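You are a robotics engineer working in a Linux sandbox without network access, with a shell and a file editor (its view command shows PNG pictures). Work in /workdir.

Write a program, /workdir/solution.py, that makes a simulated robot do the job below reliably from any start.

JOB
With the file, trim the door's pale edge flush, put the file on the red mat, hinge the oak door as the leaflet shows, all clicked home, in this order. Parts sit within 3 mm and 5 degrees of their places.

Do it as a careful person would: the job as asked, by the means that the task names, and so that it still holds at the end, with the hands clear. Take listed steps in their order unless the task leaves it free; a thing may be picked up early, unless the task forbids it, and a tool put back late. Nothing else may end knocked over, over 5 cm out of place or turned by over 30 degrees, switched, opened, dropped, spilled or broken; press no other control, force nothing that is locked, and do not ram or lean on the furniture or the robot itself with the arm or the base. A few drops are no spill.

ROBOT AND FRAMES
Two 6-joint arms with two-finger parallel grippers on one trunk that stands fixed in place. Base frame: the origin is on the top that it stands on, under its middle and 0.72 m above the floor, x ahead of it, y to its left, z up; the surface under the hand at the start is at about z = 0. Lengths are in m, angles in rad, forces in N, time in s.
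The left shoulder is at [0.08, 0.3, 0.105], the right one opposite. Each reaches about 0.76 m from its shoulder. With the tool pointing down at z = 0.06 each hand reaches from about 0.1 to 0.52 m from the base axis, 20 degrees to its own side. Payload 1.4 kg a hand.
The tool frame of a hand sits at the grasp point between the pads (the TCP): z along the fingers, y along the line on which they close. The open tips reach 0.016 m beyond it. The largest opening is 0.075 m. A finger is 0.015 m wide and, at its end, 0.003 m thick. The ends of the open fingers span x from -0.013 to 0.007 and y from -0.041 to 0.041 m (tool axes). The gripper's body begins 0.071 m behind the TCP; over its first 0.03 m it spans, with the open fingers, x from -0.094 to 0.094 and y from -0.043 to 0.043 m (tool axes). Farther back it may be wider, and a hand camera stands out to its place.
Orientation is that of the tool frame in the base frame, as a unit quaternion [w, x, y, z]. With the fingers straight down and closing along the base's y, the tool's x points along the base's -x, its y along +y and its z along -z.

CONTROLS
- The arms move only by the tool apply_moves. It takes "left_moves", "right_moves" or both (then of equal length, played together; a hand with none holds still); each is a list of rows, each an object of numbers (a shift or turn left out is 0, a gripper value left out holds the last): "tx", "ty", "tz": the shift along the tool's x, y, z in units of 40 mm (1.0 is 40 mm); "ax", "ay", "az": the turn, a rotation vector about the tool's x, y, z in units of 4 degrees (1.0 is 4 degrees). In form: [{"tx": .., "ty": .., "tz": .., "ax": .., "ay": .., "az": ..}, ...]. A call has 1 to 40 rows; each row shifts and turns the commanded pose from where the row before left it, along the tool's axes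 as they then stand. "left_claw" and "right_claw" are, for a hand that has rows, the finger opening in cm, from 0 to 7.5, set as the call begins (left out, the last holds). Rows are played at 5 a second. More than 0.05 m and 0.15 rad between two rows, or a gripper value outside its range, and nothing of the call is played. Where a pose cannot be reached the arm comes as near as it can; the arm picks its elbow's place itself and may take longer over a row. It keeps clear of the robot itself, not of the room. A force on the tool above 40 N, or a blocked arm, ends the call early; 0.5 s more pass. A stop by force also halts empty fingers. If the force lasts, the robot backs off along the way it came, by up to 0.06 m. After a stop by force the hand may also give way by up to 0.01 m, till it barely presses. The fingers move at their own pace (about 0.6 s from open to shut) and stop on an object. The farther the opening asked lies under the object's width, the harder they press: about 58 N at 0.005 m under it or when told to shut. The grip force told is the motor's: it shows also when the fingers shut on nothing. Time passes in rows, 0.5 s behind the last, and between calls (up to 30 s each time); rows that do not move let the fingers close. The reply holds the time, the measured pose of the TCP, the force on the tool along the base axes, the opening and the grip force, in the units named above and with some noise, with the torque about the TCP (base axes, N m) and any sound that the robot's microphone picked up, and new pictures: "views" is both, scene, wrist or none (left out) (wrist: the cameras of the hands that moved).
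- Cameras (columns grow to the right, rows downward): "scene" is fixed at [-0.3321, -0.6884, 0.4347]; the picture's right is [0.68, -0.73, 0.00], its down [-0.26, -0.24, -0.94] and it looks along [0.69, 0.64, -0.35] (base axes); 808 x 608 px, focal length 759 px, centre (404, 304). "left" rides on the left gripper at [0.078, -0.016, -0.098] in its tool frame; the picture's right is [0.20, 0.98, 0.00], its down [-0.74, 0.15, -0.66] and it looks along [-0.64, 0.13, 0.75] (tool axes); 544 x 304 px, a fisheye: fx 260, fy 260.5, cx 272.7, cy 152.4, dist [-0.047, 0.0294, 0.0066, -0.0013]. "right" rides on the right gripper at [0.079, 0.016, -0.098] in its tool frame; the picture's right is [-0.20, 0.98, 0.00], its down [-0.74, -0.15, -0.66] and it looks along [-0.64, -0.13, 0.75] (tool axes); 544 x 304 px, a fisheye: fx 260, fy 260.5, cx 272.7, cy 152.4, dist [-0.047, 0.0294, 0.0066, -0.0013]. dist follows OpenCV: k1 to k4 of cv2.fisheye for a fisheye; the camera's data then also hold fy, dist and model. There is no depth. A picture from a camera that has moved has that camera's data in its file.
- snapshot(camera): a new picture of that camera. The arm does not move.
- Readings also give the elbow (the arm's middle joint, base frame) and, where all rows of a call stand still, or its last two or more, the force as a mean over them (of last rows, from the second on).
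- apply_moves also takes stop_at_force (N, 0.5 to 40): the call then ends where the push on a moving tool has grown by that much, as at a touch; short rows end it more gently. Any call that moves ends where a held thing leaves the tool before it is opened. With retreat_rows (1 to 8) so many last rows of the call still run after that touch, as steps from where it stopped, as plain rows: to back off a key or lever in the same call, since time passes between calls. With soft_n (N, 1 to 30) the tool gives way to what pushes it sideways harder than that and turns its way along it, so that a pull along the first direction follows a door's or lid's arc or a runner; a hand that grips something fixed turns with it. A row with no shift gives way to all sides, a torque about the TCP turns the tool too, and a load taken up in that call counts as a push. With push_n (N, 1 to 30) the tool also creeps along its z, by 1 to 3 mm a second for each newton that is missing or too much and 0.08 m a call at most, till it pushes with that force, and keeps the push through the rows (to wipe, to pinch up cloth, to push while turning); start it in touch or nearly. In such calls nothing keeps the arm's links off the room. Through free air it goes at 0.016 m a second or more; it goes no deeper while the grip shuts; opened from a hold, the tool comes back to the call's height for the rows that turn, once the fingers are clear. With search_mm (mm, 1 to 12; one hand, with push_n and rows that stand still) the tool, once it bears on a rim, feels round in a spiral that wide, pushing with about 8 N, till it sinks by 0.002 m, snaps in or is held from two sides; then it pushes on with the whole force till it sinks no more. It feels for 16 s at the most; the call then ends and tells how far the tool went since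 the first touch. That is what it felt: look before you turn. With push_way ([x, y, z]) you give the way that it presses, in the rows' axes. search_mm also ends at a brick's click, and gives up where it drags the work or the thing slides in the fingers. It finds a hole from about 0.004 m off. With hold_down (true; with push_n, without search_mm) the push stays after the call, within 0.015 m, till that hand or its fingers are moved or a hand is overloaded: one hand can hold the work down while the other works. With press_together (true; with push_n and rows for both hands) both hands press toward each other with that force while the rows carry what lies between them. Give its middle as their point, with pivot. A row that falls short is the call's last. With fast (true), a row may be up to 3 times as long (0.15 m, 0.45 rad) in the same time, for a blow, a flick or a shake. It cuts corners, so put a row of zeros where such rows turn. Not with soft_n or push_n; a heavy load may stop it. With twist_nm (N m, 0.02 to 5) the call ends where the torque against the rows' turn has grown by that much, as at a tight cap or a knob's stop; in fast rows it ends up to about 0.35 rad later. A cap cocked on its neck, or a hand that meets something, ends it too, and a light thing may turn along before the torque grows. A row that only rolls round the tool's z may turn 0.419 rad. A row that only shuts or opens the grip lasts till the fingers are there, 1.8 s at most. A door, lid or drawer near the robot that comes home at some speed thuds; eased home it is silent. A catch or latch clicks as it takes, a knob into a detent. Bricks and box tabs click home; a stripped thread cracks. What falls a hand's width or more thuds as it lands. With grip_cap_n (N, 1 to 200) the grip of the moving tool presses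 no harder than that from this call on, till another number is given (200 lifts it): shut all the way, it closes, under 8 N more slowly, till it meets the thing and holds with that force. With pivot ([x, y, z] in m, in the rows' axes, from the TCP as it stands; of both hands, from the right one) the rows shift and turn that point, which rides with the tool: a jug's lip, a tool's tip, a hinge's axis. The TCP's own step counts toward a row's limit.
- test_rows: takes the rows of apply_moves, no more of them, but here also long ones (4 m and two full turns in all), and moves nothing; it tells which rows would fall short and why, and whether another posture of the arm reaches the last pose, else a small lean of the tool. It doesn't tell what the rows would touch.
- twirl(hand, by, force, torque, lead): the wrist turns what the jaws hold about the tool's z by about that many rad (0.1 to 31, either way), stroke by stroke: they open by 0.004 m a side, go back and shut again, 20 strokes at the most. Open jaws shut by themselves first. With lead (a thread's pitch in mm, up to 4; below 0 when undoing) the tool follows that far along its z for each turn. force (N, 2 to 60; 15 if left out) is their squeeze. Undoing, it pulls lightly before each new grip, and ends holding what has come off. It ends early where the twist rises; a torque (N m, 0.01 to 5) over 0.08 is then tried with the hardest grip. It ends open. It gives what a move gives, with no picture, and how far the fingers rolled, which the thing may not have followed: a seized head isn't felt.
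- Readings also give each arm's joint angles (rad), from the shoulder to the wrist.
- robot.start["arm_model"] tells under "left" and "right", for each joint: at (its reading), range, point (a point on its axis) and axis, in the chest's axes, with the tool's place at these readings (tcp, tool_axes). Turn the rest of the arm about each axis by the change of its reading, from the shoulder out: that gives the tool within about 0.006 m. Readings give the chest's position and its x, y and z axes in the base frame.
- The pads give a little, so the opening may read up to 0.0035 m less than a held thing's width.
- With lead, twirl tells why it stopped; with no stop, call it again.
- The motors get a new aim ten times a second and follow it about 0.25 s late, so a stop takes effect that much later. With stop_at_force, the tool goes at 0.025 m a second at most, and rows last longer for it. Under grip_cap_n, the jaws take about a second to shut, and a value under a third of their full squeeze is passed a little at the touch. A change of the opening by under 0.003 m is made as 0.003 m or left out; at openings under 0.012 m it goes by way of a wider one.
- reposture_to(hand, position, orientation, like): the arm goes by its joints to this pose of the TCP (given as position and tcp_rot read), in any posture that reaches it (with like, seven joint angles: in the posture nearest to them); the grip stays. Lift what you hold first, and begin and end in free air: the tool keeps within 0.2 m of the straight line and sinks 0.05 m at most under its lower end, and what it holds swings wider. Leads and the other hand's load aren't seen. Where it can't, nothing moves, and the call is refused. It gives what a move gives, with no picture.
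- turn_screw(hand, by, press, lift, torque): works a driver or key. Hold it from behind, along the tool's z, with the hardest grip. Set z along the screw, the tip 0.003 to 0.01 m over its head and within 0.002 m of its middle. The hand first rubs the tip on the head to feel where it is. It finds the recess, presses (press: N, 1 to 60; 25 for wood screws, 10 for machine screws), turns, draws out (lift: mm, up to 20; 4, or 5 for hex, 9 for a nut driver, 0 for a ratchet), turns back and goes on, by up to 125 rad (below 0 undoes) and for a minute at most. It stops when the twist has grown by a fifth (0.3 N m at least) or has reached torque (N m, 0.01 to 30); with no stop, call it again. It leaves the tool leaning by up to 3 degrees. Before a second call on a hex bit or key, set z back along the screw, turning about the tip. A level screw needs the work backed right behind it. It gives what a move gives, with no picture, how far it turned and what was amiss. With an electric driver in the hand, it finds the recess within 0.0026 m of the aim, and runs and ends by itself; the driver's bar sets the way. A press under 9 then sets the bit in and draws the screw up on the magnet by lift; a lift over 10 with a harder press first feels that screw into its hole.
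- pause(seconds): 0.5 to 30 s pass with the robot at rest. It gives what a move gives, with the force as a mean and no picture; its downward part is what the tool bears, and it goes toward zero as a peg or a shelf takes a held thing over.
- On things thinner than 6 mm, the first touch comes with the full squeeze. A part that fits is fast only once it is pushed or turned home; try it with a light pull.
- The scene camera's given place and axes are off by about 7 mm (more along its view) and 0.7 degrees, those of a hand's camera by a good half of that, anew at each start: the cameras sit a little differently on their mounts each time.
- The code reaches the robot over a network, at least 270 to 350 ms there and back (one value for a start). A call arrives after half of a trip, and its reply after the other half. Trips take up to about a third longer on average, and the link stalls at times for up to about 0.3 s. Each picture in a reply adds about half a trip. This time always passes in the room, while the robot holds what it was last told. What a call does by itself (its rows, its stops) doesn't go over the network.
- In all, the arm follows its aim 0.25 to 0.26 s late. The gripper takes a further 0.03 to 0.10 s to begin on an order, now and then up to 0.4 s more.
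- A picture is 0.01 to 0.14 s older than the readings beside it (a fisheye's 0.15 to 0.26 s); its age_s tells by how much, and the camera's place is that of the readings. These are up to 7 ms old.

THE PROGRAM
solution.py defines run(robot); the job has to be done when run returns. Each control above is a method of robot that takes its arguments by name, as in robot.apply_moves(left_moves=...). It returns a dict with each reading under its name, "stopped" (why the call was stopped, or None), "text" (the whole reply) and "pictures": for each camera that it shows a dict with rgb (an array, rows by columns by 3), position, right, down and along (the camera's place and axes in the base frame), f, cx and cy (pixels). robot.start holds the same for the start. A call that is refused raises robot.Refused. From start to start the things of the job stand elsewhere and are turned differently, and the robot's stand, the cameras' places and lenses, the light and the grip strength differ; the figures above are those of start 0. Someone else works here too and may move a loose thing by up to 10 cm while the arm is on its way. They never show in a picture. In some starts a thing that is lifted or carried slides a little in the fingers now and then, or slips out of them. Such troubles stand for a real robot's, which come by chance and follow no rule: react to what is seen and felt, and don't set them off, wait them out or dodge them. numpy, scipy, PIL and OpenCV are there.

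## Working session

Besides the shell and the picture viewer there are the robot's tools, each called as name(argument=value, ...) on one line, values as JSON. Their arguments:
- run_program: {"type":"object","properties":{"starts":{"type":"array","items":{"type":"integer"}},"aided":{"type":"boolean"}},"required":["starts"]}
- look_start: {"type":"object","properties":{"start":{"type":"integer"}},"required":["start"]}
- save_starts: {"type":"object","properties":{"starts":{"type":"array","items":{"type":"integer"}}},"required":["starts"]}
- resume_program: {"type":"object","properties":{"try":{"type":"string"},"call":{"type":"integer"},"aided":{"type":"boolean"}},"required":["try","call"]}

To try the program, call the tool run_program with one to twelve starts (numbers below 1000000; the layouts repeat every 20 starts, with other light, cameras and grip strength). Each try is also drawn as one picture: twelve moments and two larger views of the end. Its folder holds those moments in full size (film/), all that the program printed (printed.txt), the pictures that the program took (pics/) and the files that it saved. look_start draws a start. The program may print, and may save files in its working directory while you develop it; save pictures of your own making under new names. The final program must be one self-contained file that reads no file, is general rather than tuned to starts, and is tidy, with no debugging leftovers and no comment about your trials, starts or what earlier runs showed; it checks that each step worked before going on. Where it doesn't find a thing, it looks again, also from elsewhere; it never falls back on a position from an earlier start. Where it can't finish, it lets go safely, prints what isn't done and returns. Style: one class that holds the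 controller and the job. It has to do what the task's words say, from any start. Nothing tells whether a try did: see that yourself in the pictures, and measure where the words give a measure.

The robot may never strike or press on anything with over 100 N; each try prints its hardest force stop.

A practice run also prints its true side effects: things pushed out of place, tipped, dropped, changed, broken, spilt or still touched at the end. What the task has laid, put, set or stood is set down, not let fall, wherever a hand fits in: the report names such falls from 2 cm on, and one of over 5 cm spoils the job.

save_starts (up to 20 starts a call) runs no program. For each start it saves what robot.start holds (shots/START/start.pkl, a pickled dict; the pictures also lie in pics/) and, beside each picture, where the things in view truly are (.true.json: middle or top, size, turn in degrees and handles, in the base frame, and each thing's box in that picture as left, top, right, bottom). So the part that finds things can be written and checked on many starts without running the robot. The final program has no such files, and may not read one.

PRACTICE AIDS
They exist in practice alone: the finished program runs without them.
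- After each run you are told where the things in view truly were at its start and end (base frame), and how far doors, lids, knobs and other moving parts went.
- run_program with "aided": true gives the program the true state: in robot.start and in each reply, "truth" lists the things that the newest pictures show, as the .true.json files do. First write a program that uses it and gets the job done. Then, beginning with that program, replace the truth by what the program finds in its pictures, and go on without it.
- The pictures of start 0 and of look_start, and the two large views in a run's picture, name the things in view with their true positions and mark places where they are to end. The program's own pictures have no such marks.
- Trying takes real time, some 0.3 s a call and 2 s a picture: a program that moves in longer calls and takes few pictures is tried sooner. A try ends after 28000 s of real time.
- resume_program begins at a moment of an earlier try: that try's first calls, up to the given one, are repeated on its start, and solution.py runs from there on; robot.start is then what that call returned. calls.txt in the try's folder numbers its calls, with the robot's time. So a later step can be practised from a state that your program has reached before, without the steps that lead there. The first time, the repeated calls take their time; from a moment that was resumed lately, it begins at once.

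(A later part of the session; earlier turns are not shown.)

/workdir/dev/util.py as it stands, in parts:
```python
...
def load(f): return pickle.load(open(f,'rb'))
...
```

```bash
cd /workdir/dev; cat t28.py | head -40; python - <<'E'
from exp import *
import collections
for d in ('26','46'):
    out,arms=load(f'/workdir/runs/026_start{d}/probes.pkl')
    print(collections.Counter((o[1],o[8][2][:70] if o[8] else None) for o in out))
E
```

```text
from util import *
from scipy.optimize import differential_evolution as de
rows=[r for r in load('probe_rows.pkl') if r[1] and r[6]>.04 and r[3]>5]
ok=np.array([r[0] for r in rows]); T=np.array([r[4] for r in rows]); base=np.array([r[9].points[0]*(1,1,0) for r in rows]); pts=np.array([r[8] for r in rows])
cam=np.array([apply(r[4],r[9].mount[:3,3]) for r in rows])
G=make_gripper(); P=apply(T,G.points+.0375*G.sides[:,None]*EY)
def seg(p,a,b):
    t=np.clip(((p-a)*(b-a)).sum(-1)/((b-a)**2).sum(-1),0,1); return length(p-a-t[...,None]*(b-a))
print(len(ok),(~ok).sum(), rows[0][9].points)
for top in (.05,.07,.1,.12):
    d1=seg(cam,base,base+top*EZ); d2=seg(P[:,:-27],base[:,None],base[:,None]+top*EZ).min(1)
    best=[]
    for a in np.arange(.08,.17,.005):
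        for b in np.arange(.04,.13,.005):
            ref=(d1<a)|(d2<b); best.append(((~ok&~ref).sum()*30+(ok&ref).sum(),(~ok&~ref).sum(),(ok&ref).sum(),round(a,3),round(b,3)))
    print(top,sorted(best)[:2])
# the camera stalk / extra spheres
def f(x):
    c=apply(T,x[:3]); d=seg(c,base,base+x[3]*EZ)-x[4]
    for s in (1,-1): d=np.minimum(d,seg(apply(T,x[5:8]*(1,s,1)),base,base+x[3]*EZ)-x[8])
    d=np.minimum(d,seg(T[:,:3,3],base,base+x[3]*EZ)-x[9])
    return d
def loss(x):
    d=f(x); return (np.clip(d[~ok],0,None)*300).sum()*3+(np.clip(-d[ok],0,None)*30).sum()
r=de(loss,[(0,.12),(-.01,.01),(-.15,-.03),(.03,.14),(.05,.15),(-.08,.04),(0,.09),(-.12,0),(.04,.15),(.03,.12)],seed=0,maxiter=150)
d=f(r.x); print(np.round(r.x,3).tolist(),r.fun,np.sort(d[~ok])[[0,5,20,60,-20,-5,-1]]*1e3,(d[ok]<0).sum())
Counter({(True, "the arm would meet the robot's body"): 62, (False, "the arm would meet the robot's body"): 36, (False, None): 27, (False, 'joint 4 at its end (1 is at the shoulder)'): 11, (True, 'joint 4 at its end (1 is at the shoulder)'): 10, (True, None): 6, (False, 'joint 6 at its end (1 is at the shoulder)'): 6, (True, 'joint 6 at its end (1 is at the shoulder)'): 2})
Counter({(True, "the arm would meet the robot's body"): 61, (False, "the arm would meet the robot's body"): 38, (False, None): 19, (False, 'joint 4 at its end (1 is at the shoulder)'): 13, (True, 'joint 4 at its end (1 is at the shoulder)'): 11, (False, 'joint 6 at its end (1 is at the shoulder)'): 10, (True, None): 5, (True, 'joint 6 at its end (1 is at the shoulder)'): 2, (True, 'joint 4, 6 at its end (1 is at the shoulder)'): 1})
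```

```bash
cd /workdir; ls dev dev/src; wc -l dev/src/*.py; cat solution.py; cat dev/exp.py
```

```text
dev:
D.pkl
__pycache__
aims.pkl
band.py
best_frames.pkl
build.sh
cal.pkl
cam.py
ctl.py
cv.py
dims.py
ds.py
e1.py
e2.py
e3.py
e4.py
exp.py
fits.pkl
fitv.py
full.py
h.txt
job.py
job_old.py
kin.py
lay.py
loose.pkl
mont.py
ov.py
plot.py
probe_rows.pkl
rep.py
src
src_027
src_028
sub.py
sv.py
t1.py
t10.py
t11.py
t12.py
t13.py
t14.py
t15.py
t16.py
t17.py
t18.py
t19.py
t2.py
t20.py
t21.py
t22.py
t23.py
t24.py
t25.py
t26.py
t27.py
t28.py
t29.py
t3.py
t30.py
t31.py
t32.py
t33.py
t34.py
t4.py
t40.py
t41.py
t42.py
t43.py
t5.py
t50.py
t51.py
t52.py
t53.py
t54.py
t55.py
t56.py
t57.py
t6.py
t7.py
t8.py
t9.py
trk0.py
tv.py
util.py
views.pkl

dev/src:
00_head.py
10_geometry.py
20_pictures.py
30_shapes.py
40_arms.py
45_moves.py
47_room.py
50_sight.py
60_parts.py
70_handling.py
80_job.py
   72 dev/src/00_head.py
  115 dev/src/10_geometry.py
  163 dev/src/20_pictures.py
  363 dev/src/30_shapes.py
  131 dev/src/40_arms.py
   92 dev/src/45_moves.py
  125 dev/src/47_room.py
  131 dev/src/50_sight.py
  142 dev/src/60_parts.py
  260 dev/src/70_handling.py
  176 dev/src/80_job.py
 1770 total
import sys, os; sys.path.insert(0,'/workdir/dev')
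from exp import *
def run(robot):
    j=Exp(robot); j.go(j.run,560,1800)
import os, time, glob
from util import *
class Cap(Exception): pass
class Spy:
    """counts calls, keeps replies"""
    def __init__(s,robot,n=0): s.n0=n; s.cap=10**9; s.t0=time.time(); s.wait=0; s.tcap=10**9; s.r=robot; s.start=robot.start; s.Refused=robot.Refused; s.n=n; s.job=None; s.last=robot.start; s.truth=robot.start.get('truth') or []
    def __getattr__(s,name):
        f=getattr(s.r,name)
        def g(**k):
            if s.n-s.n0>=s.cap or time.time()-s.t0>s.tcap: raise Cap()
            t=time.time(); o=f(**k); s.wait+=time.time()-t; s.n+=1; s.last=o
            with open('log.pkl','ab') as F: pickle.dump((s.n,name,k,{a:b for a,b in o.items() if a!='pictures'}),F)
            if 'truth' in o and o.get('pictures'): s.truth=o['truth']
            odd=[l[:170] for l in o['text'].split('\n') if 'heard' in l or 'out of reach' in l]
            if o.get('stopped') or odd: say(s.n,'!!',(o.get('stopped') or '')[:170],*odd)
            return o
        return g
def say(*a):
    with open('trace.txt','a') as F: print(*a,file=F)
def mm(v,k=1): return np.round(np.asarray(v)*1e3,k).tolist() if k else np.round(np.asarray(v)*1e3).astype(int).tolist()
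def tw(a,b): return np.round(twist_between(a,b)*[1e3,1e3,1e3,57.3,57.3,57.3],1).tolist()
def tilt(F): return np.degrees(np.arccos(np.clip(F[2,2],-1,1)))
def tp(T): return 'y%.0f p%.0f s%.0f'%(np.degrees(np.arctan2(-T[0,1],T[1,1])),np.degrees(np.arcsin(-T[2,0])),np.degrees(np.arcsin(T[2,1])))
def ps(F): return '%s t%.0f h%.0f'%(mm(F[:3,3],0),tilt(F),heading(F))
class Exp(DoorJob):
    def __init__(s,robot,resume=None):
        if resume:
            s.__dict__.update(load(resume)); n=s.robot; s.robot=Spy(robot,n[0]); s.robot.start=n[1]; s.nv=1000; s.reading=robot.start
            s.shapes,s.floor,s.gripper=make_shapes(),make_floor(),make_gripper()
            for p in s.parts: p.shape=s.shapes[p.shape.name]; p.trusted=getattr(p,'trusted',False)
            s.clicks=0
            for a in s.arms.values(): a.side=getattr(a,'side',None)
        else:
            super().__init__(Spy(robot)); s.nv=0
            s.num=int(os.getcwd().split('start')[1].split('_')[0]); s.origin=true_board(s.num)
    def checkpoint(s,name):
        d=dict(s.__dict__); d['robot']=(s.robot.n,s.robot.start)
        for k in ('shapes','floor','gripper'): d.pop(k)
        pickle.dump(d,open(f'ck_{name}.pkl','wb')); (name[0]!='p') and say('checkpoint',name,'call',s.robot.n,s.clock())
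    def look(s,hand,*a,**k):
        v=super().look(hand,*a,**k); s.nv+=1
        d=Record(**{k:x for k,x in vars(v).items() if k not in('smooth','blocked','gripper')}); d.truth=s.robot.truth; d.origin=s.origin; d.opening=s.opening(hand); d.call=s.robot.n
        d.mount=s.mount(hand); h=s.arms[hand].held; d.held=h and (h.shape.name,h.in_hand); d.parts=[(p.shape.name,p.pose,p.seated) for p in s.parts if p is not h]
        pickle.dump(d,open(f'v{s.nv:03d}.pkl','wb')); s.last=v
        if v.agree<.6 or length(v.twist[:3])>.003 and s.nv>8 and not np.any(s.arms[hand].strain): say(s.robot.n,f'   look v{s.nv} agree {v.agree:.2f} twist',mm(v.twist[:3]))
        return v
    def vs(s,shape,F):
        L=[t for t in s.robot.truth if t['name'].split()[-1]==shape.name and 'goal' not in t['name']]
        if not L or F is None: return 'no truth'
        c=apply(F,shape.corners); c=(c.min(0)+c.max(0))/2 if 0 else apply(F,shape.middle)
        t=min(L,key=lambda t:length(np.array(t['centre'])-s.origin-c))
        return 'err %s t%s y%s'%(mm(c+s.origin-t['centre']),t['tilt'],t['yaw'])
    def note(s,what,*a):
        n=s.robot.n
        if what in('examine','hover'): p,F,sh=a; say(n,f'v{s.nv}',what,p.shape.name,F is not None and ps(F),'share %.2f'%sh,s.vs(p.shape,F),*(['moved',tw(p.pose,F)] if what=='hover' else []))
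        elif what=='in hand':
            p,F,sh=a; h=[h for h in HANDS if s.arms[h].held is p][0]; d=tw(p.in_hand,F)
            say(n,f'v{s.nv}',' in hand',d[0::2],'share %.2f'%sh,'agree %.2f'%s.last.agree,ps(s.tool(h)@F),s.vs(p.shape,s.tool(h)@F))
        elif what=='shut': p,h,T=a; say(n,' shut miss',tw(T,s.tool(h)),'w',s.opening(h))
        elif what=='shake': h,F,d=a; H=s.held_pose(h); say(n,f'v{s.nv}   shake drift',mm(d),'seen',tw(F,H),'agree %.2f'%s.last.agree,s.vs(s.arms[h].held.shape,H))
        elif what=='push': say(n,'   push',a[2],tw(a[1],s.tool(a[0]))[:3],'F',s.reading[a[0]+'_force'])
        elif what=='stroked':
            d=tw(a[0],s.held_pose('right'))
            if max(map(abs,d))>7: say(n,'   stroked',d)
        elif what=='plan':
            p,q=a; G=p.shape.grips.frames[q.grip]; s.checkpoint(f'p{n}')
            say(n,'PLAN',p.shape.name,ps(p.pose),'c %.1f'%q.cost,q.hand,'g%.0f/%.1f'%(p.shape.grips.widths[q.grip]*1e3,p.shape.grips.costs[q.grip]),tp(p.pose@q.twin@G),'->',ps(q.target),tp(q.target@G),'final' if q.final else 'stage')
        elif what=='ridges': say(n,'ridges',np.round(a[0][::5]*100).astype(int).tolist())
        else: say(n,'  ',what,*[np.round(x,3) if not isinstance(x,str) else x for x in a])
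    def trim_edge(s):
        s.checkpoint('trim'); return super().trim_edge()
    def hinge_door(s):
        s.checkpoint('hinge'); return super().hinge_door()

    def clock(s): return 'real %.0f wait %.0f cpu %.0f'%(time.time()-s.robot.t0,s.robot.wait,time.process_time())
    def go(s,f,calls=700,secs=2400):
        import cProfile,traceback
        s.robot.cap,s.robot.tcap=calls,secs; pr=cProfile.Profile(time.process_time)
        try: say('RESULT',pr.runcall(f))
        except Cap: say('CAPPED')
        except Exception: say(traceback.format_exc())
        pr.dump_stats('prof'); say('end call',s.robot.n,s.clock()); print(*open('trace.txt').readlines()[-2:])
```

```bash
cd /workdir/dev; cat src/00_head.py src/40_arms.py src/45_moves.py src/47_room.py
```

```text
"""Files the oak door's edge band flush, puts the file back and fits hinges, pins and covers.

All places are in the board's frame: its origin lies on the table under the board's middle,
x points away from the robot and y to its left. Lengths are in m.
"""
import re
from types import SimpleNamespace as Record

import cv2
import numpy as np
from scipy.spatial.transform import Rotation

HANDS = ("left", "right")
EX, EY, EZ = np.eye(3)
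ROW_UNITS = np.repeat([0.04, np.radians(4)], 3)

# The job board and what is fixed on it.
BOARD_HALF, BOARD_TOP = (0.175, 0.43), 0.018
MAT_Y, MAT_HALF, MAT_TOP = -0.305, (0.17, 0.118), 0.0205
DOOR_X, DOOR_HALF, DOOR_TOP = -0.05, (0.1, 0.15), 0.05
CUP_X, CUP_Y, CUP_RADIUS = 0.0275, 0.085, 0.0176
HOLE_X, HOLE_Y, HOLE_RADIUS = 0.018, 0.024, 0.00255
HOLDERS = {"hinge": ((-0.12, 0.235), (-0.12, 0.335)),
           "pin": ((0, 0.21), (0, 0.255), (0, 0.3), (0, 0.345)),
           "cover": ((0.075, 0.235), (0.075, 0.285))}
BOARD_BOX = ((-0.175, -0.43, 0), (0.175, 0.43, BOARD_TOP))
DOOR_BOX = ((-0.15, -0.15, 0.032), (0.05, 0.15, DOOR_TOP))
EDGE_X = DOOR_X - DOOR_HALF[0]

# Where the hands look for loose things: first, and then if something is still missing.
NEAR_SPOTS = ((-0.2, -0.04), (-0.2, 0.15), (-0.2, 0.33), (-0.12, 0.46), (0.04, 0.46), (-0.04, 0.28))
FAR_SPOTS = ((0.08, 0.3), (0.06, 0.58), (-0.12, 0.58), (-0.3, 0.14), (-0.07, 0.08), (0.1, 0.08), (0.1, -0.12),
             (-0.07, -0.12), (-0.22, -0.2), (-0.05, -0.32), (-0.2, -0.45))

# Level places where a part can be set down to take it anew.
RESTING_SPOTS = ((-0.09, 0.09), (-0.09, 0), (-0.09, -0.09), (-0.04, 0.04), (-0.055, 0.2), (-0.05, 0.29), (-0.045, 0.385),
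                 (0.05, 0.385), (-0.125, 0.285))

# Maps of heights cover this part of the table, a cell for each millimetre.
MAP_CORNER, MAP_SIZE = np.array([-0.55, -0.75]), (1000, 1600)

# On a hinge, from its cup's middle at the flange's underside: the flange's top and the cover's slot.
FLANGE_TOP, SLOT_X, ARM_TOP = 0.003, 0.0392, 0.022

# The leaflet's parts in their order, and where they sit, from the middle of a cup in the door's top.
SEATS = {"hinge": [(0, 0, 0)], "pin": [(HOLE_X - CUP_X, y, FLANGE_TOP) for y in (-HOLE_Y, HOLE_Y)],
         "cover": [(SLOT_X, 0, ARM_TOP)]}

# On the file, from its middle towards its tip: where it is held, and where its weight acts.
FILE_GRIP, FILE_BALANCE = -0.045, -0.035

# For each kind of thing: its weight (N), and how deep it must have sunk to count as in its hole.
WEIGHTS = {"file": 2.2, "hinge": 0.5, "pin": 0.0, "cover": 0.0}
SUNK = {"hinge": 0.005, "pin": 0.0018, "cover": 0.003}

# The gripper in the tool frame: sections (z, x from, x to, thickness) of a finger, the corner of
# the fingertips that the hand's camera sees, and the point about which a held thing turns.
FINGER = ((0.016, -0.003, 0.006, 0.003), (-0.005, -0.02, 0.006, 0.008), (-0.043, -0.054, 0.006, 0.027),
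          (-0.072, -0.085, 0.006, 0.016))
TIP, PINCH = np.array([0.006, 0.0, 0.016]), np.array([0.0, 0.0, 0.011])

# How much wider than a part the fingers open, and the ways in which a held part can shift and turn.
FINGER_ROOM, IN_FINGERS = 0.009, np.array([1, 0, 1, 0, 1, 0])

# The joints: the masses that they carry (kg), their motors' stiffness (N m / rad), the sag of the middle
# four that readings miss (rad / N m), how far friction lets them trail their aim, and half the first one's play.
LINK_MASSES = np.array([1.47, 0.98, 0.47, 0.4, 0.6])
STIFFNESS = np.array([80.0, 80.0, 80.0, 10.0, 10.0, 10.0])
SAG = np.array([0.001, 0.0027, 0.014, 0.03])
TRAIL = np.radians([0.17, 0.47, 0.42, 0.22, 0.25, 0.25])
PLAY = np.radians(0.12)


class DoorJob:
    """The controller of both arms and the job that they do."""

    def __init__(self, robot):
        self.robot = robot
        self.reading = robot.start
        self.random = np.random.default_rng(0)
        self.board = np.eye(4)
        self.arms = {hand: self.make_arm(hand) for hand in HANDS}
        for hand, arm in self.arms.items():
            arm.aim = self.read_joints(hand)
        self.shapes, self.gripper, self.floor = make_shapes(), make_gripper(), make_floor()
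        self.parts, self.shunned, self.clicks = [], [], 0

    # ------------------------------------------------------------------ the arms

    def make_arm(self, hand):
        """An arm's nominal chain with all joints at zero, and the errors that pictures will tell.

        They are: its base's shift (3), joint offsets (6), joint sag (4), the camera's turn (3), its base's lean (2).
        """
        start = self.robot.start
        model, used = start["arm_model"][hand], [0, 1, 3, 4, 5, 6]
        chest = pose(start["chest position"], squared_up(np.array(start["chest axes"]).T))
        spread = np.r_[0.02, 0.02, 0.002, [0.03, 0.02, 0.03, 0.03, 0.03, 0.03], 0.4 * SAG, [0.007] * 3, 0.005, 0.008]
        arm = Record(used=used, limits=np.array(model["range"])[used],
                     points=apply(chest, np.array(model["point"])[used]),
                     axes=unit(np.array(model["axis"])[used]) @ chest[:3, :3].T,
                     tool=chest @ pose(model["tcp"], squared_up(np.array(model["tool_axes"]).T)),
                     mount=inverse(self.read_pose(hand)) @ make_view(start["pictures"][hand]).frame,
                     errors=np.r_[np.zeros(9), SAG, np.zeros(4), -0.015], doubt=np.diag(spread ** 2),
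                     local=np.eye(4), play=0.0, strain=0.0, side=None, tips=[], sighted=False, parked=False, held=None)
        arm.tool, arm.points, arm.axes = self.chain(arm, -np.array(model["at"])[used])
        return arm

    def read_pose(self, hand):
        w, x, y, z = self.reading[hand + "_tcp_rot"]
        return pose(self.reading[hand + "_position"], Rotation.from_quat([x, y, z, w]).as_matrix())

    def read_joints(self, hand):
        """The joint angles, sharpened by the tool's pose, which is told more finely."""
        arm = self.arms[hand]
        joints = np.array(self.reading[hand + "_joint angles"])[arm.used]
        tool, points, axes = self.chain(arm, joints)
        slopes = np.vstack([np.cross(axes, tool[:3, 3] - points).T / 1e-4, axes.T / 1e-3, np.eye(6) / 1e-3])
        miss = twist_between(tool, self.read_pose(hand)) / np.repeat([1e-4, 1e-3], 3)
        return joints + np.linalg.lstsq(slopes, np.r_[miss, np.zeros(6)], rcond=None)[0]

    def opening(self, hand):
        return self.reading[hand + "_grip_width"]

    @staticmethod
    def chain(arm, joints):
        """The tool's pose and the joints' points and axes in the base frame."""
        rotations = turn(arm.axes * joints[..., None])
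        frames = pose(arm.points - (rotations @ arm.points[..., None])[..., 0], rotations)
        for i in range(1, 6):
            frames[..., i, :, :] = frames[..., i - 1, :, :] @ frames[..., i, :, :]
        points, axes = ((frames[..., :3, :3] @ vectors[..., None])[..., 0] for vectors in (arm.points, arm.axes))
        return frames[..., 5, :, :] @ arm.tool, points + frames[..., :3, 3], axes

    @staticmethod
    def unchain(arm, tool):
        """The joint angles for a tool pose in the base frame: elbow up, the wrist ahead of the base."""
        base, shoulder, elbow, hand = arm.points[:4]
        wrist = np.array([arm.points[5, 0], base[1], arm.points[5, 2]])
        motion, mirror = tool @ inverse(arm.tool), np.diag([1, np.sign(base[1]), 1])
        way = (apply(motion, wrist) - base) @ mirror
        bearing = np.arctan2(way[..., 1], way[..., 0])
        rest = turn_about(EZ, -np.degrees(bearing)) @ mirror @ motion[..., :3, :3] @ mirror
        pitch = np.arctan2(-rest[..., 0, 1], -rest[..., 2, 1]) % (2 * np.pi)
        out = np.hypot(way[..., 0], way[..., 1]) + base[0] - shoulder[0] - length(wrist - hand) * np.sin(pitch)
        up = way[..., 2] + base[2] - shoulder[2] - length(wrist - hand) * np.cos(pitch)
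        upper, fore = length(elbow - shoulder), length(hand - elbow)
        bend = np.arccos(np.clip((out ** 2 + up ** 2 - upper ** 2 - fore ** 2) / (2 * upper * fore), -1, 1))
        lean = np.arctan2(out, up) - np.arctan2(fore * np.sin(bend), upper + fore * np.cos(bend))
        bend = bend - np.arctan2(hand[0] - elbow[0], hand[2] - elbow[2])
        return np.stack([-bearing, lean, bend, pitch - lean - bend, np.arccos(np.clip(rest[..., 1, 1], -1, 1)),
                         np.arctan2(-rest[..., 1, 0], rest[..., 1, 2])], -1)

    def loads(self, arm, joints):
        """Gravity's torque on each joint."""
        tool, points, axes = self.chain(arm, joints)
        ends = np.concatenate([points[..., 2:5, :], points[..., 4:, :]], -2)
        ends[..., 4, :] += 0.04 * tool[..., :3, 2]
        carried = np.triu(np.ones((6, 5)), -1) * LINK_MASSES
        levers = carried @ (points[..., 1:, :] + ends) / 2 - carried.sum(1)[:, None] * points
        return -9.81 * (axes[..., 0] * levers[..., 1] - axes[..., 1] * levers[..., 0])

    def true_chain(self, hand, joints):
        """Like chain, but with the arm's errors, in the board's frame."""
        arm = self.arms[hand]
        bent = joints + arm.errors[3:9] + np.r_[0, arm.errors[9:13], 0] * self.loads(arm, joints)
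        tool, points, axes = self.chain(arm, bent + np.eye(6)[0] * arm.play)
        frame = self.base_frame(hand)
        return frame @ tool, apply(frame, points), axes @ frame[:3, :3].T

    def base_frame(self, hand):
        arm = self.arms[hand]
        lean = pose(arm.points[0], turn(np.r_[arm.errors[16:], 0])) @ pose(-arm.points[0])
        return shifted(inverse(self.board) @ lean, arm.errors[:3])

    def foot(self, hand):
        """Where the arm stands on the table."""
        return apply(self.base_frame(hand), self.arms[hand].points[0]) * (1, 1, 0)

    def tool(self, hand):
        """Where the tool truly is: the arm's model, and what the last picture added to it."""
        arm = self.arms[hand]
        return self.true_chain(hand, self.read_joints(hand) - arm.strain)[0] @ arm.local

    def mount(self, hand):
        arm = self.arms[hand]
        return pose(TIP, turn(arm.errors[13:16])) @ pose(-TIP) @ arm.mount

    def solve(self, hand, target, rounds=3):
        """The joint readings that bring the tool to target; slack tells whether the arm can take them."""
        arm, back = self.arms[hand], inverse(self.base_frame(hand))
        wanted = self.unchain(arm, back @ target @ inverse(arm.local))
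        joints = wanted - arm.errors[3:9]
        for _ in range(rounds):
            change = wanted - self.unchain(arm, back @ self.true_chain(hand, joints)[0])
            joints = joints + np.clip(change, -0.05, 0.05) * (wanted[..., 2:3] > 0.3)
        return joints

    def slack(self, hand, joints):
        """The angle left to the nearest joint limit, or to a stretched elbow."""
        limits = self.arms[hand].limits
        return np.minimum(np.minimum(joints - limits[:, 0], limits[:, 1] - joints).min(-1), joints[..., 2] - 0.4)

    # ------------------------------------------------------------------ moves

    def send(self, hand, aims, step, rest=0, claw=None, picture=False, **options):
        """Leads the arm's aim through these joint angles; tells whether all rows ran."""
        arm = self.arms[hand]
        poses = [self.chain(arm, arm.aim)[0]]
        for arm.aim in aims:
            twist = twist_between(poses[-1], self.chain(arm, arm.aim)[0])
            count = int(np.ceil(max(length(twist[:3]) / step, length(twist[3:]) / 0.14, 1e-6)))
            poses += list(nudged(poses[-1], np.outer(np.arange(1, count + 1) / count, twist)))
        poses = np.array(poses + poses[-1:] * rest)
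        twists = twist_between(np.eye(4), inverse(poses[:-1]) @ poses[1:])
        rows = [dict(zip(("tx", "ty", "tz", "ax", "ay", "az"), row)) for row in (twists / ROW_UNITS).round(5).tolist()]
        if claw is not None:
            options[hand + "_claw"] = float(np.clip(claw * 100, 0, 7.5))
        for first in range(0, len(rows), 40):
            views = "wrist" if picture and first + 40 >= len(rows) else "none"
            before = self.read_joints(hand)
            self.reading = self.robot.apply_moves(**{hand + "_moves": rows[first:first + 40]}, views=views, **options)
            arm.play = np.clip(arm.play + before[0] - self.read_joints(hand)[0], -PLAY, PLAY)
            self.clicks += len(re.findall(r"heard:.*(?:snap|click)", self.reading["text"]))
            short = re.search(r"\(row (\d+):.*?short by ([\d.]+) m and ([\d.]+) rad", self.reading["text"])
            if self.reading["stopped"]:
                arm.aim = self.read_joints(hand)
                return False
            if short:
                row = first + int(short[1]) - 1
                sizes = length(twists[row].reshape(2, 3))
                missed = min(np.max(np.array(short.groups()[1:], float) / (sizes + 1e-4)), 1)
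                arm.aim = self.unchain(arm, poses[row] @ nudged(np.eye(4), twists[row] * (1 - missed)))
                return False
        return True

    def torques(self, hand, joints, spot=PINCH, forces=0):
        """What the joints need to carry the held thing and to make these forces at the tool's spot."""
        held = self.arms[hand].held
        tools, points, axes = self.true_chain(hand, joints)
        forces = forces + EZ * (WEIGHTS[held.shape.name] if held else 0)
        return (np.cross(axes, apply(tools, spot)[..., None, :] - points) @ forces[..., None])[..., 0]

    def astray(self, hand):
        """After a free move: how much farther the aim lies from the joints than friction and load explain."""
        arm, joints = self.arms[hand], self.read_joints(hand)
        return arm.aim - joints - arm.side * TRAIL - self.torques(hand, joints) / STIFFNESS

    def follow(self, hand, path, step, **options):
        """Takes the arm through free air along these joint readings, leading each joint by its friction."""
        arm, here, aims = self.arms[hand], self.read_joints(hand), []
        side, rest = (0, 0) if arm.side is None else (arm.side, self.astray(hand))
        play = arm.play
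        for there in path:
            share = np.clip((there - here) / np.radians(0.1), -1, 1)
            side, play = side * (1 - abs(share)) + share, play * (1 - abs(share[0])) - share[0] * PLAY
            rest = rest * np.clip(1.3 - np.abs(there - here).max() / 0.05, 0, 1)
            aims.append(there + side * TRAIL + rest + np.eye(6)[0] * (arm.play - play))
            here = there
        done = self.send(hand, aims + self.torques(hand, np.array(path)) / STIFFNESS, step, **options)
        arm.strain, arm.side = 0.0, side if done else None
        return done

    def move(self, hand, *targets, step=0.03, **options):
        """Straight moves from target to target."""
        path = self.solve(hand, np.array(targets))
        return self.slack(hand, path).min() > 0 and self.follow(hand, path, step, **options)

    def swing(self, hand, *stations, **options):
        """A move by the joints, through the joint readings of stations."""
        path, here = [], self.read_joints(hand)
        for there in stations:
            count = int(np.ceil(max(np.abs(there - here).max() / 0.09, 1)))
            path += list(np.linspace(here, there, count + 1)[1:])
            here = there
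        return self.follow(hand, path, 0.045, **options)

    def press(self, hand, spot, targets, forces, **options):
        """A row for each tool pose and force: the joints' give makes that force at the tool's spot."""
        joints = self.solve(hand, targets)
        if self.slack(hand, joints).min() < 0:
            return False
        torques = self.torques(hand, joints, spot, forces).reshape(-1, 6)
        strains = torques * np.r_[0, SAG, 0]
        self.arms[hand].strain, self.arms[hand].side = strains[-1], None
        return self.send(hand, joints + torques / STIFFNESS + strains, 0.03, **options)

    def settle(self, hand, target, within=0.0005, tries=5):
        """Works the tool to target against the joints' friction; tells by how much it misses."""
        for attempt in range(tries + 1):
            miss = twist_between(self.tool(hand), target)
            off = max(length(miss[:3]), 0.04 * length(miss[3:]))
            if off < within or attempt == tries or not self.move(hand, target):
                return off

    # ------------------------------------------------------------------ keeping clear of things

    def room(self, without=None):
        """Height maps of all that stands on the table: a tight and a loose one for poses, and one for routes."""
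        things, tall = np.zeros_like(self.floor), np.zeros_like(self.floor)
        solids = [apply(part.pose, solid.corners) for part in self.parts for solid in part.shape.solids
                  if part is not without and part.in_hand is None]
        for corners in sorted(solids, key=lambda corners: corners[:, 2].max()):
            draw_level(things, corners[:, :2], corners[:, 2].max())
        leaflets = np.arange(MAP_SIZE[0]) / 1000 + MAP_CORNER[0] - BOARD_HALF[0] + 0.002
        tall += np.clip(2.7 * leaflets, 0, 0.3)[:, None]
        for hand in HANDS:
            draw_level(tall, rectangle(-0.035, 0.035, 0.095), 0.004, self.foot(hand)[:2])
            draw_level(tall, circle(0.051), 0.3, self.foot(hand)[:2])
        draw_level(tall, circle(0.055), 0.5, inverse(self.board)[:2, 3])
        return [np.maximum(widened(np.maximum(self.floor, things), cells), widened(tall, more))
                for cells, more in ((1, 7), (4, 10), (12, 0))]

    def gripper_points(self, tools, openings):
        openings = np.asarray(openings)[..., None, None]
        return apply(tools, self.gripper.points + openings / 2 * self.gripper.sides[:, None] * EY)

    def elbow_room(self, hand, joints, openings):
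        """How far the hand and its camera stay from the limit that the robot keeps round the arms' bases."""
        arm = self.arms[hand]
        tools = self.chain(arm, joints)[0]
        points = np.concatenate([self.gripper_points(tools, openings)[:, :-27], apply(tools, arm.mount[None, :3, 3])], 1)
        own = points[..., 1:2] * arm.points[0, 1] > 0
        points = points - arm.points[0] * (1, 0, 0) - np.where(own, 1, -1) * arm.points[0] * EY
        distances = length(points - np.minimum(points[..., 2:], np.where(own, 0.085, 0.35)) * EZ)
        return np.minimum(distances[:, :-1].min(1) - 0.083, distances[:, -1] - 0.12)

    def pose_costs(self, hand, tools, openings, room, margin=0.0):
        """How awkward each tool pose is; infinite where it is out of reach or has less than margin under it."""
        costs, openings = np.full(len(tools), np.inf), np.broadcast_to(openings, len(tools))
        for first in range(0, len(tools), 4000):
            joints, raised = (self.solve(hand, shifted(tools[first:first + 4000], lift * EZ), 0) for lift in (0, 0.03))
            slack = np.minimum(self.slack(hand, joints), self.slack(hand, raised) + 0.03)
            some, joints, slack = first + np.flatnonzero(slack > 0.05), joints[slack > 0.05], slack[slack > 0.05]
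            points = self.gripper_points(tools[some], openings[some]) - np.outer(self.gripper.margins, EZ)
            tight, loose = (gap_under(heights, points) - margin for heights in room[:2])
            free = self.elbow_room(hand, joints, openings[some])
            lean = np.degrees(np.arccos(-tools[some, 2, 2].clip(-1, 1)))
            cost = 0.06 / slack + (lean / 45) ** 2 + 0.15 * joints[:, 5] ** 2 + 2 * np.clip(1 - free / 0.025, 0, 1)
            cost += np.clip(-loose / 0.002, 0, 1) + np.clip(1 - tight / 0.0015, 0, 1)
            costs[some] = np.where((tight > 0) & (free > 0), cost, np.inf)
        for other, tool in self.shunned:
            near = (length(tools[:, :3, 3] - tool[:3, 3]) < 0.01) & ((tools * tool)[:, :3, :3].sum((1, 2)) > 2.96)
            costs += 4.0 * near * (other == hand)
        return costs

    def route(self, hand, stations, heights, margin):
        """Joint readings through these stations, raised so that margin stays under the gripper and what it holds."""
        arm = self.arms[hand]
        path = np.vstack([np.linspace(first, second, int(np.abs(second - first).max() / 0.07) + 2)
                          for first, second in zip(stations, stations[1:])])
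        tools = self.true_chain(hand, path)[0] @ arm.local
        points = [self.gripper_points(tools, opening) for opening in (self.opening(hand), 0.075 * (arm.held is None))]
        if arm.held is not None:
            points[1] = apply(tools @ arm.held.in_hand, arm.held.shape.outline)
        lifts = np.clip(margin - gap_under(heights, np.concatenate(points, 1)), 0, None)
        path = self.solve(hand, shifted(tools, cv2.dilate(lifts[:, None], np.ones((3, 1))) * EZ))
        ways = np.vstack([stations[0], path])
        fits = lifts.max() < 0.14 and all(room.min() > min(room[0] - 0.005, 0) for room in
                                          (self.slack(hand, ways), self.elbow_room(hand, ways, self.opening(hand)) + 0.005))
        return np.vstack([path, stations[-1]]) if fits else None

    def travel(self, hand, target, **options):
        """Takes the tool to target over all that is in its way, after the other hand has made room."""
        other = HANDS[hand == "left"]
        if not self.arms[other].parked and not self.park(other):
            return False
        self.arms[hand].parked = False
        return self.go_over(hand, target, **options)

    def go_over(self, hand, target, **options):
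        arm, heights = self.arms[hand], self.room()[2]
        arm.local = np.eye(4)
        here, there = self.read_joints(hand), self.solve(hand, target)
        middle = self.solve(hand, tool_pose(self.foot(hand) + (0.24, 0, 0.14), 0, 5))
        middle[0] = (here[0] + there[0]) / 2
        out, back = (np.r_[np.clip(0.5 * joints[0], -0.5, 0.5), joints[1:]] for joints in (here, there))
        for stations in ((here, there), (here, middle, there), (here, out, middle, back, there)):
            for margin in (0.05, 0.025, 0.008) if arm.held is None else (0.022, 0.008):
                path = self.route(hand, stations, heights, margin)
                if path is not None:
                    done = self.follow(hand, path, 0.045, rest=2, **options)
                    arm.aim = arm.aim - (0.35 * self.astray(hand) if done else 0)
                    return done
        return False

    def park(self, hand):
        side = 1 if hand == "left" else -1
        self.arms[hand].parked = self.go_over(hand, tool_pose(self.foot(hand) + (0.2, side * 0.12, 0.18), side * 20, 5))
        return self.arms[hand].parked

    def gaze(self, hand, spot, swerve, distance, ahead=False):
        """A view of spot from about that distance; None if there is none.

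        It looks about swerve degrees off the arm's own line or, with ahead, off the board's x axis.
        """
        way, eye = EX if ahead else spot - self.foot(hand), self.mount(hand)[:3, 3]
        turns, leans, scales = combinations(np.arange(-90, 91, 10.0), np.arange(-48, 41, 8.0), (1, 1.1, 1.25, 1.4))
        tools = tool_pose((0, 0, 0), np.degrees(np.arctan2(way[1], way[0])) + swerve + turns, 5 + leans)
        aims = eye + unit(TIP + 0.012 * EX - eye) * distance * scales[:, None]
        tools = shifted(tools, spot - apply(tools, aims[:, None])[:, 0])
        costs = self.pose_costs(hand, tools, 0.075, self.room(), 0.015) + np.abs(turns) / 20 + np.abs(leans) / 16 + 8 * scales
        eyes = apply(tools, eye)
        costs[~unblocked(eyes, spot + 0.002 * EZ) | ahead & (unit(spot - eyes)[:, 0] < 0.38)] = np.inf
        if np.isfinite(costs.min()) and self.travel(hand, tools[costs.argmin()], claw=0.075, picture=True):
            return self.look(hand)
        return None

    def nearest_hands(self, spot):
        """The hands in the order in which they suit a look at spot; one that is at work comes first if it can."""
        return sorted(HANDS, key=lambda hand: length(spot - self.foot(hand)) + 0.12 * self.arms[hand].parked)

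    def views_of(self, spot, swerves, distance, ahead=False):
        """Views of spot from several sides, by the first hand that gets any."""
        for hand in self.nearest_hands(spot):
            views = list(filter(None, (self.gaze(hand, spot, swerve, distance, ahead) for swerve in swerves)))
            if views:
                return views
        return []
```

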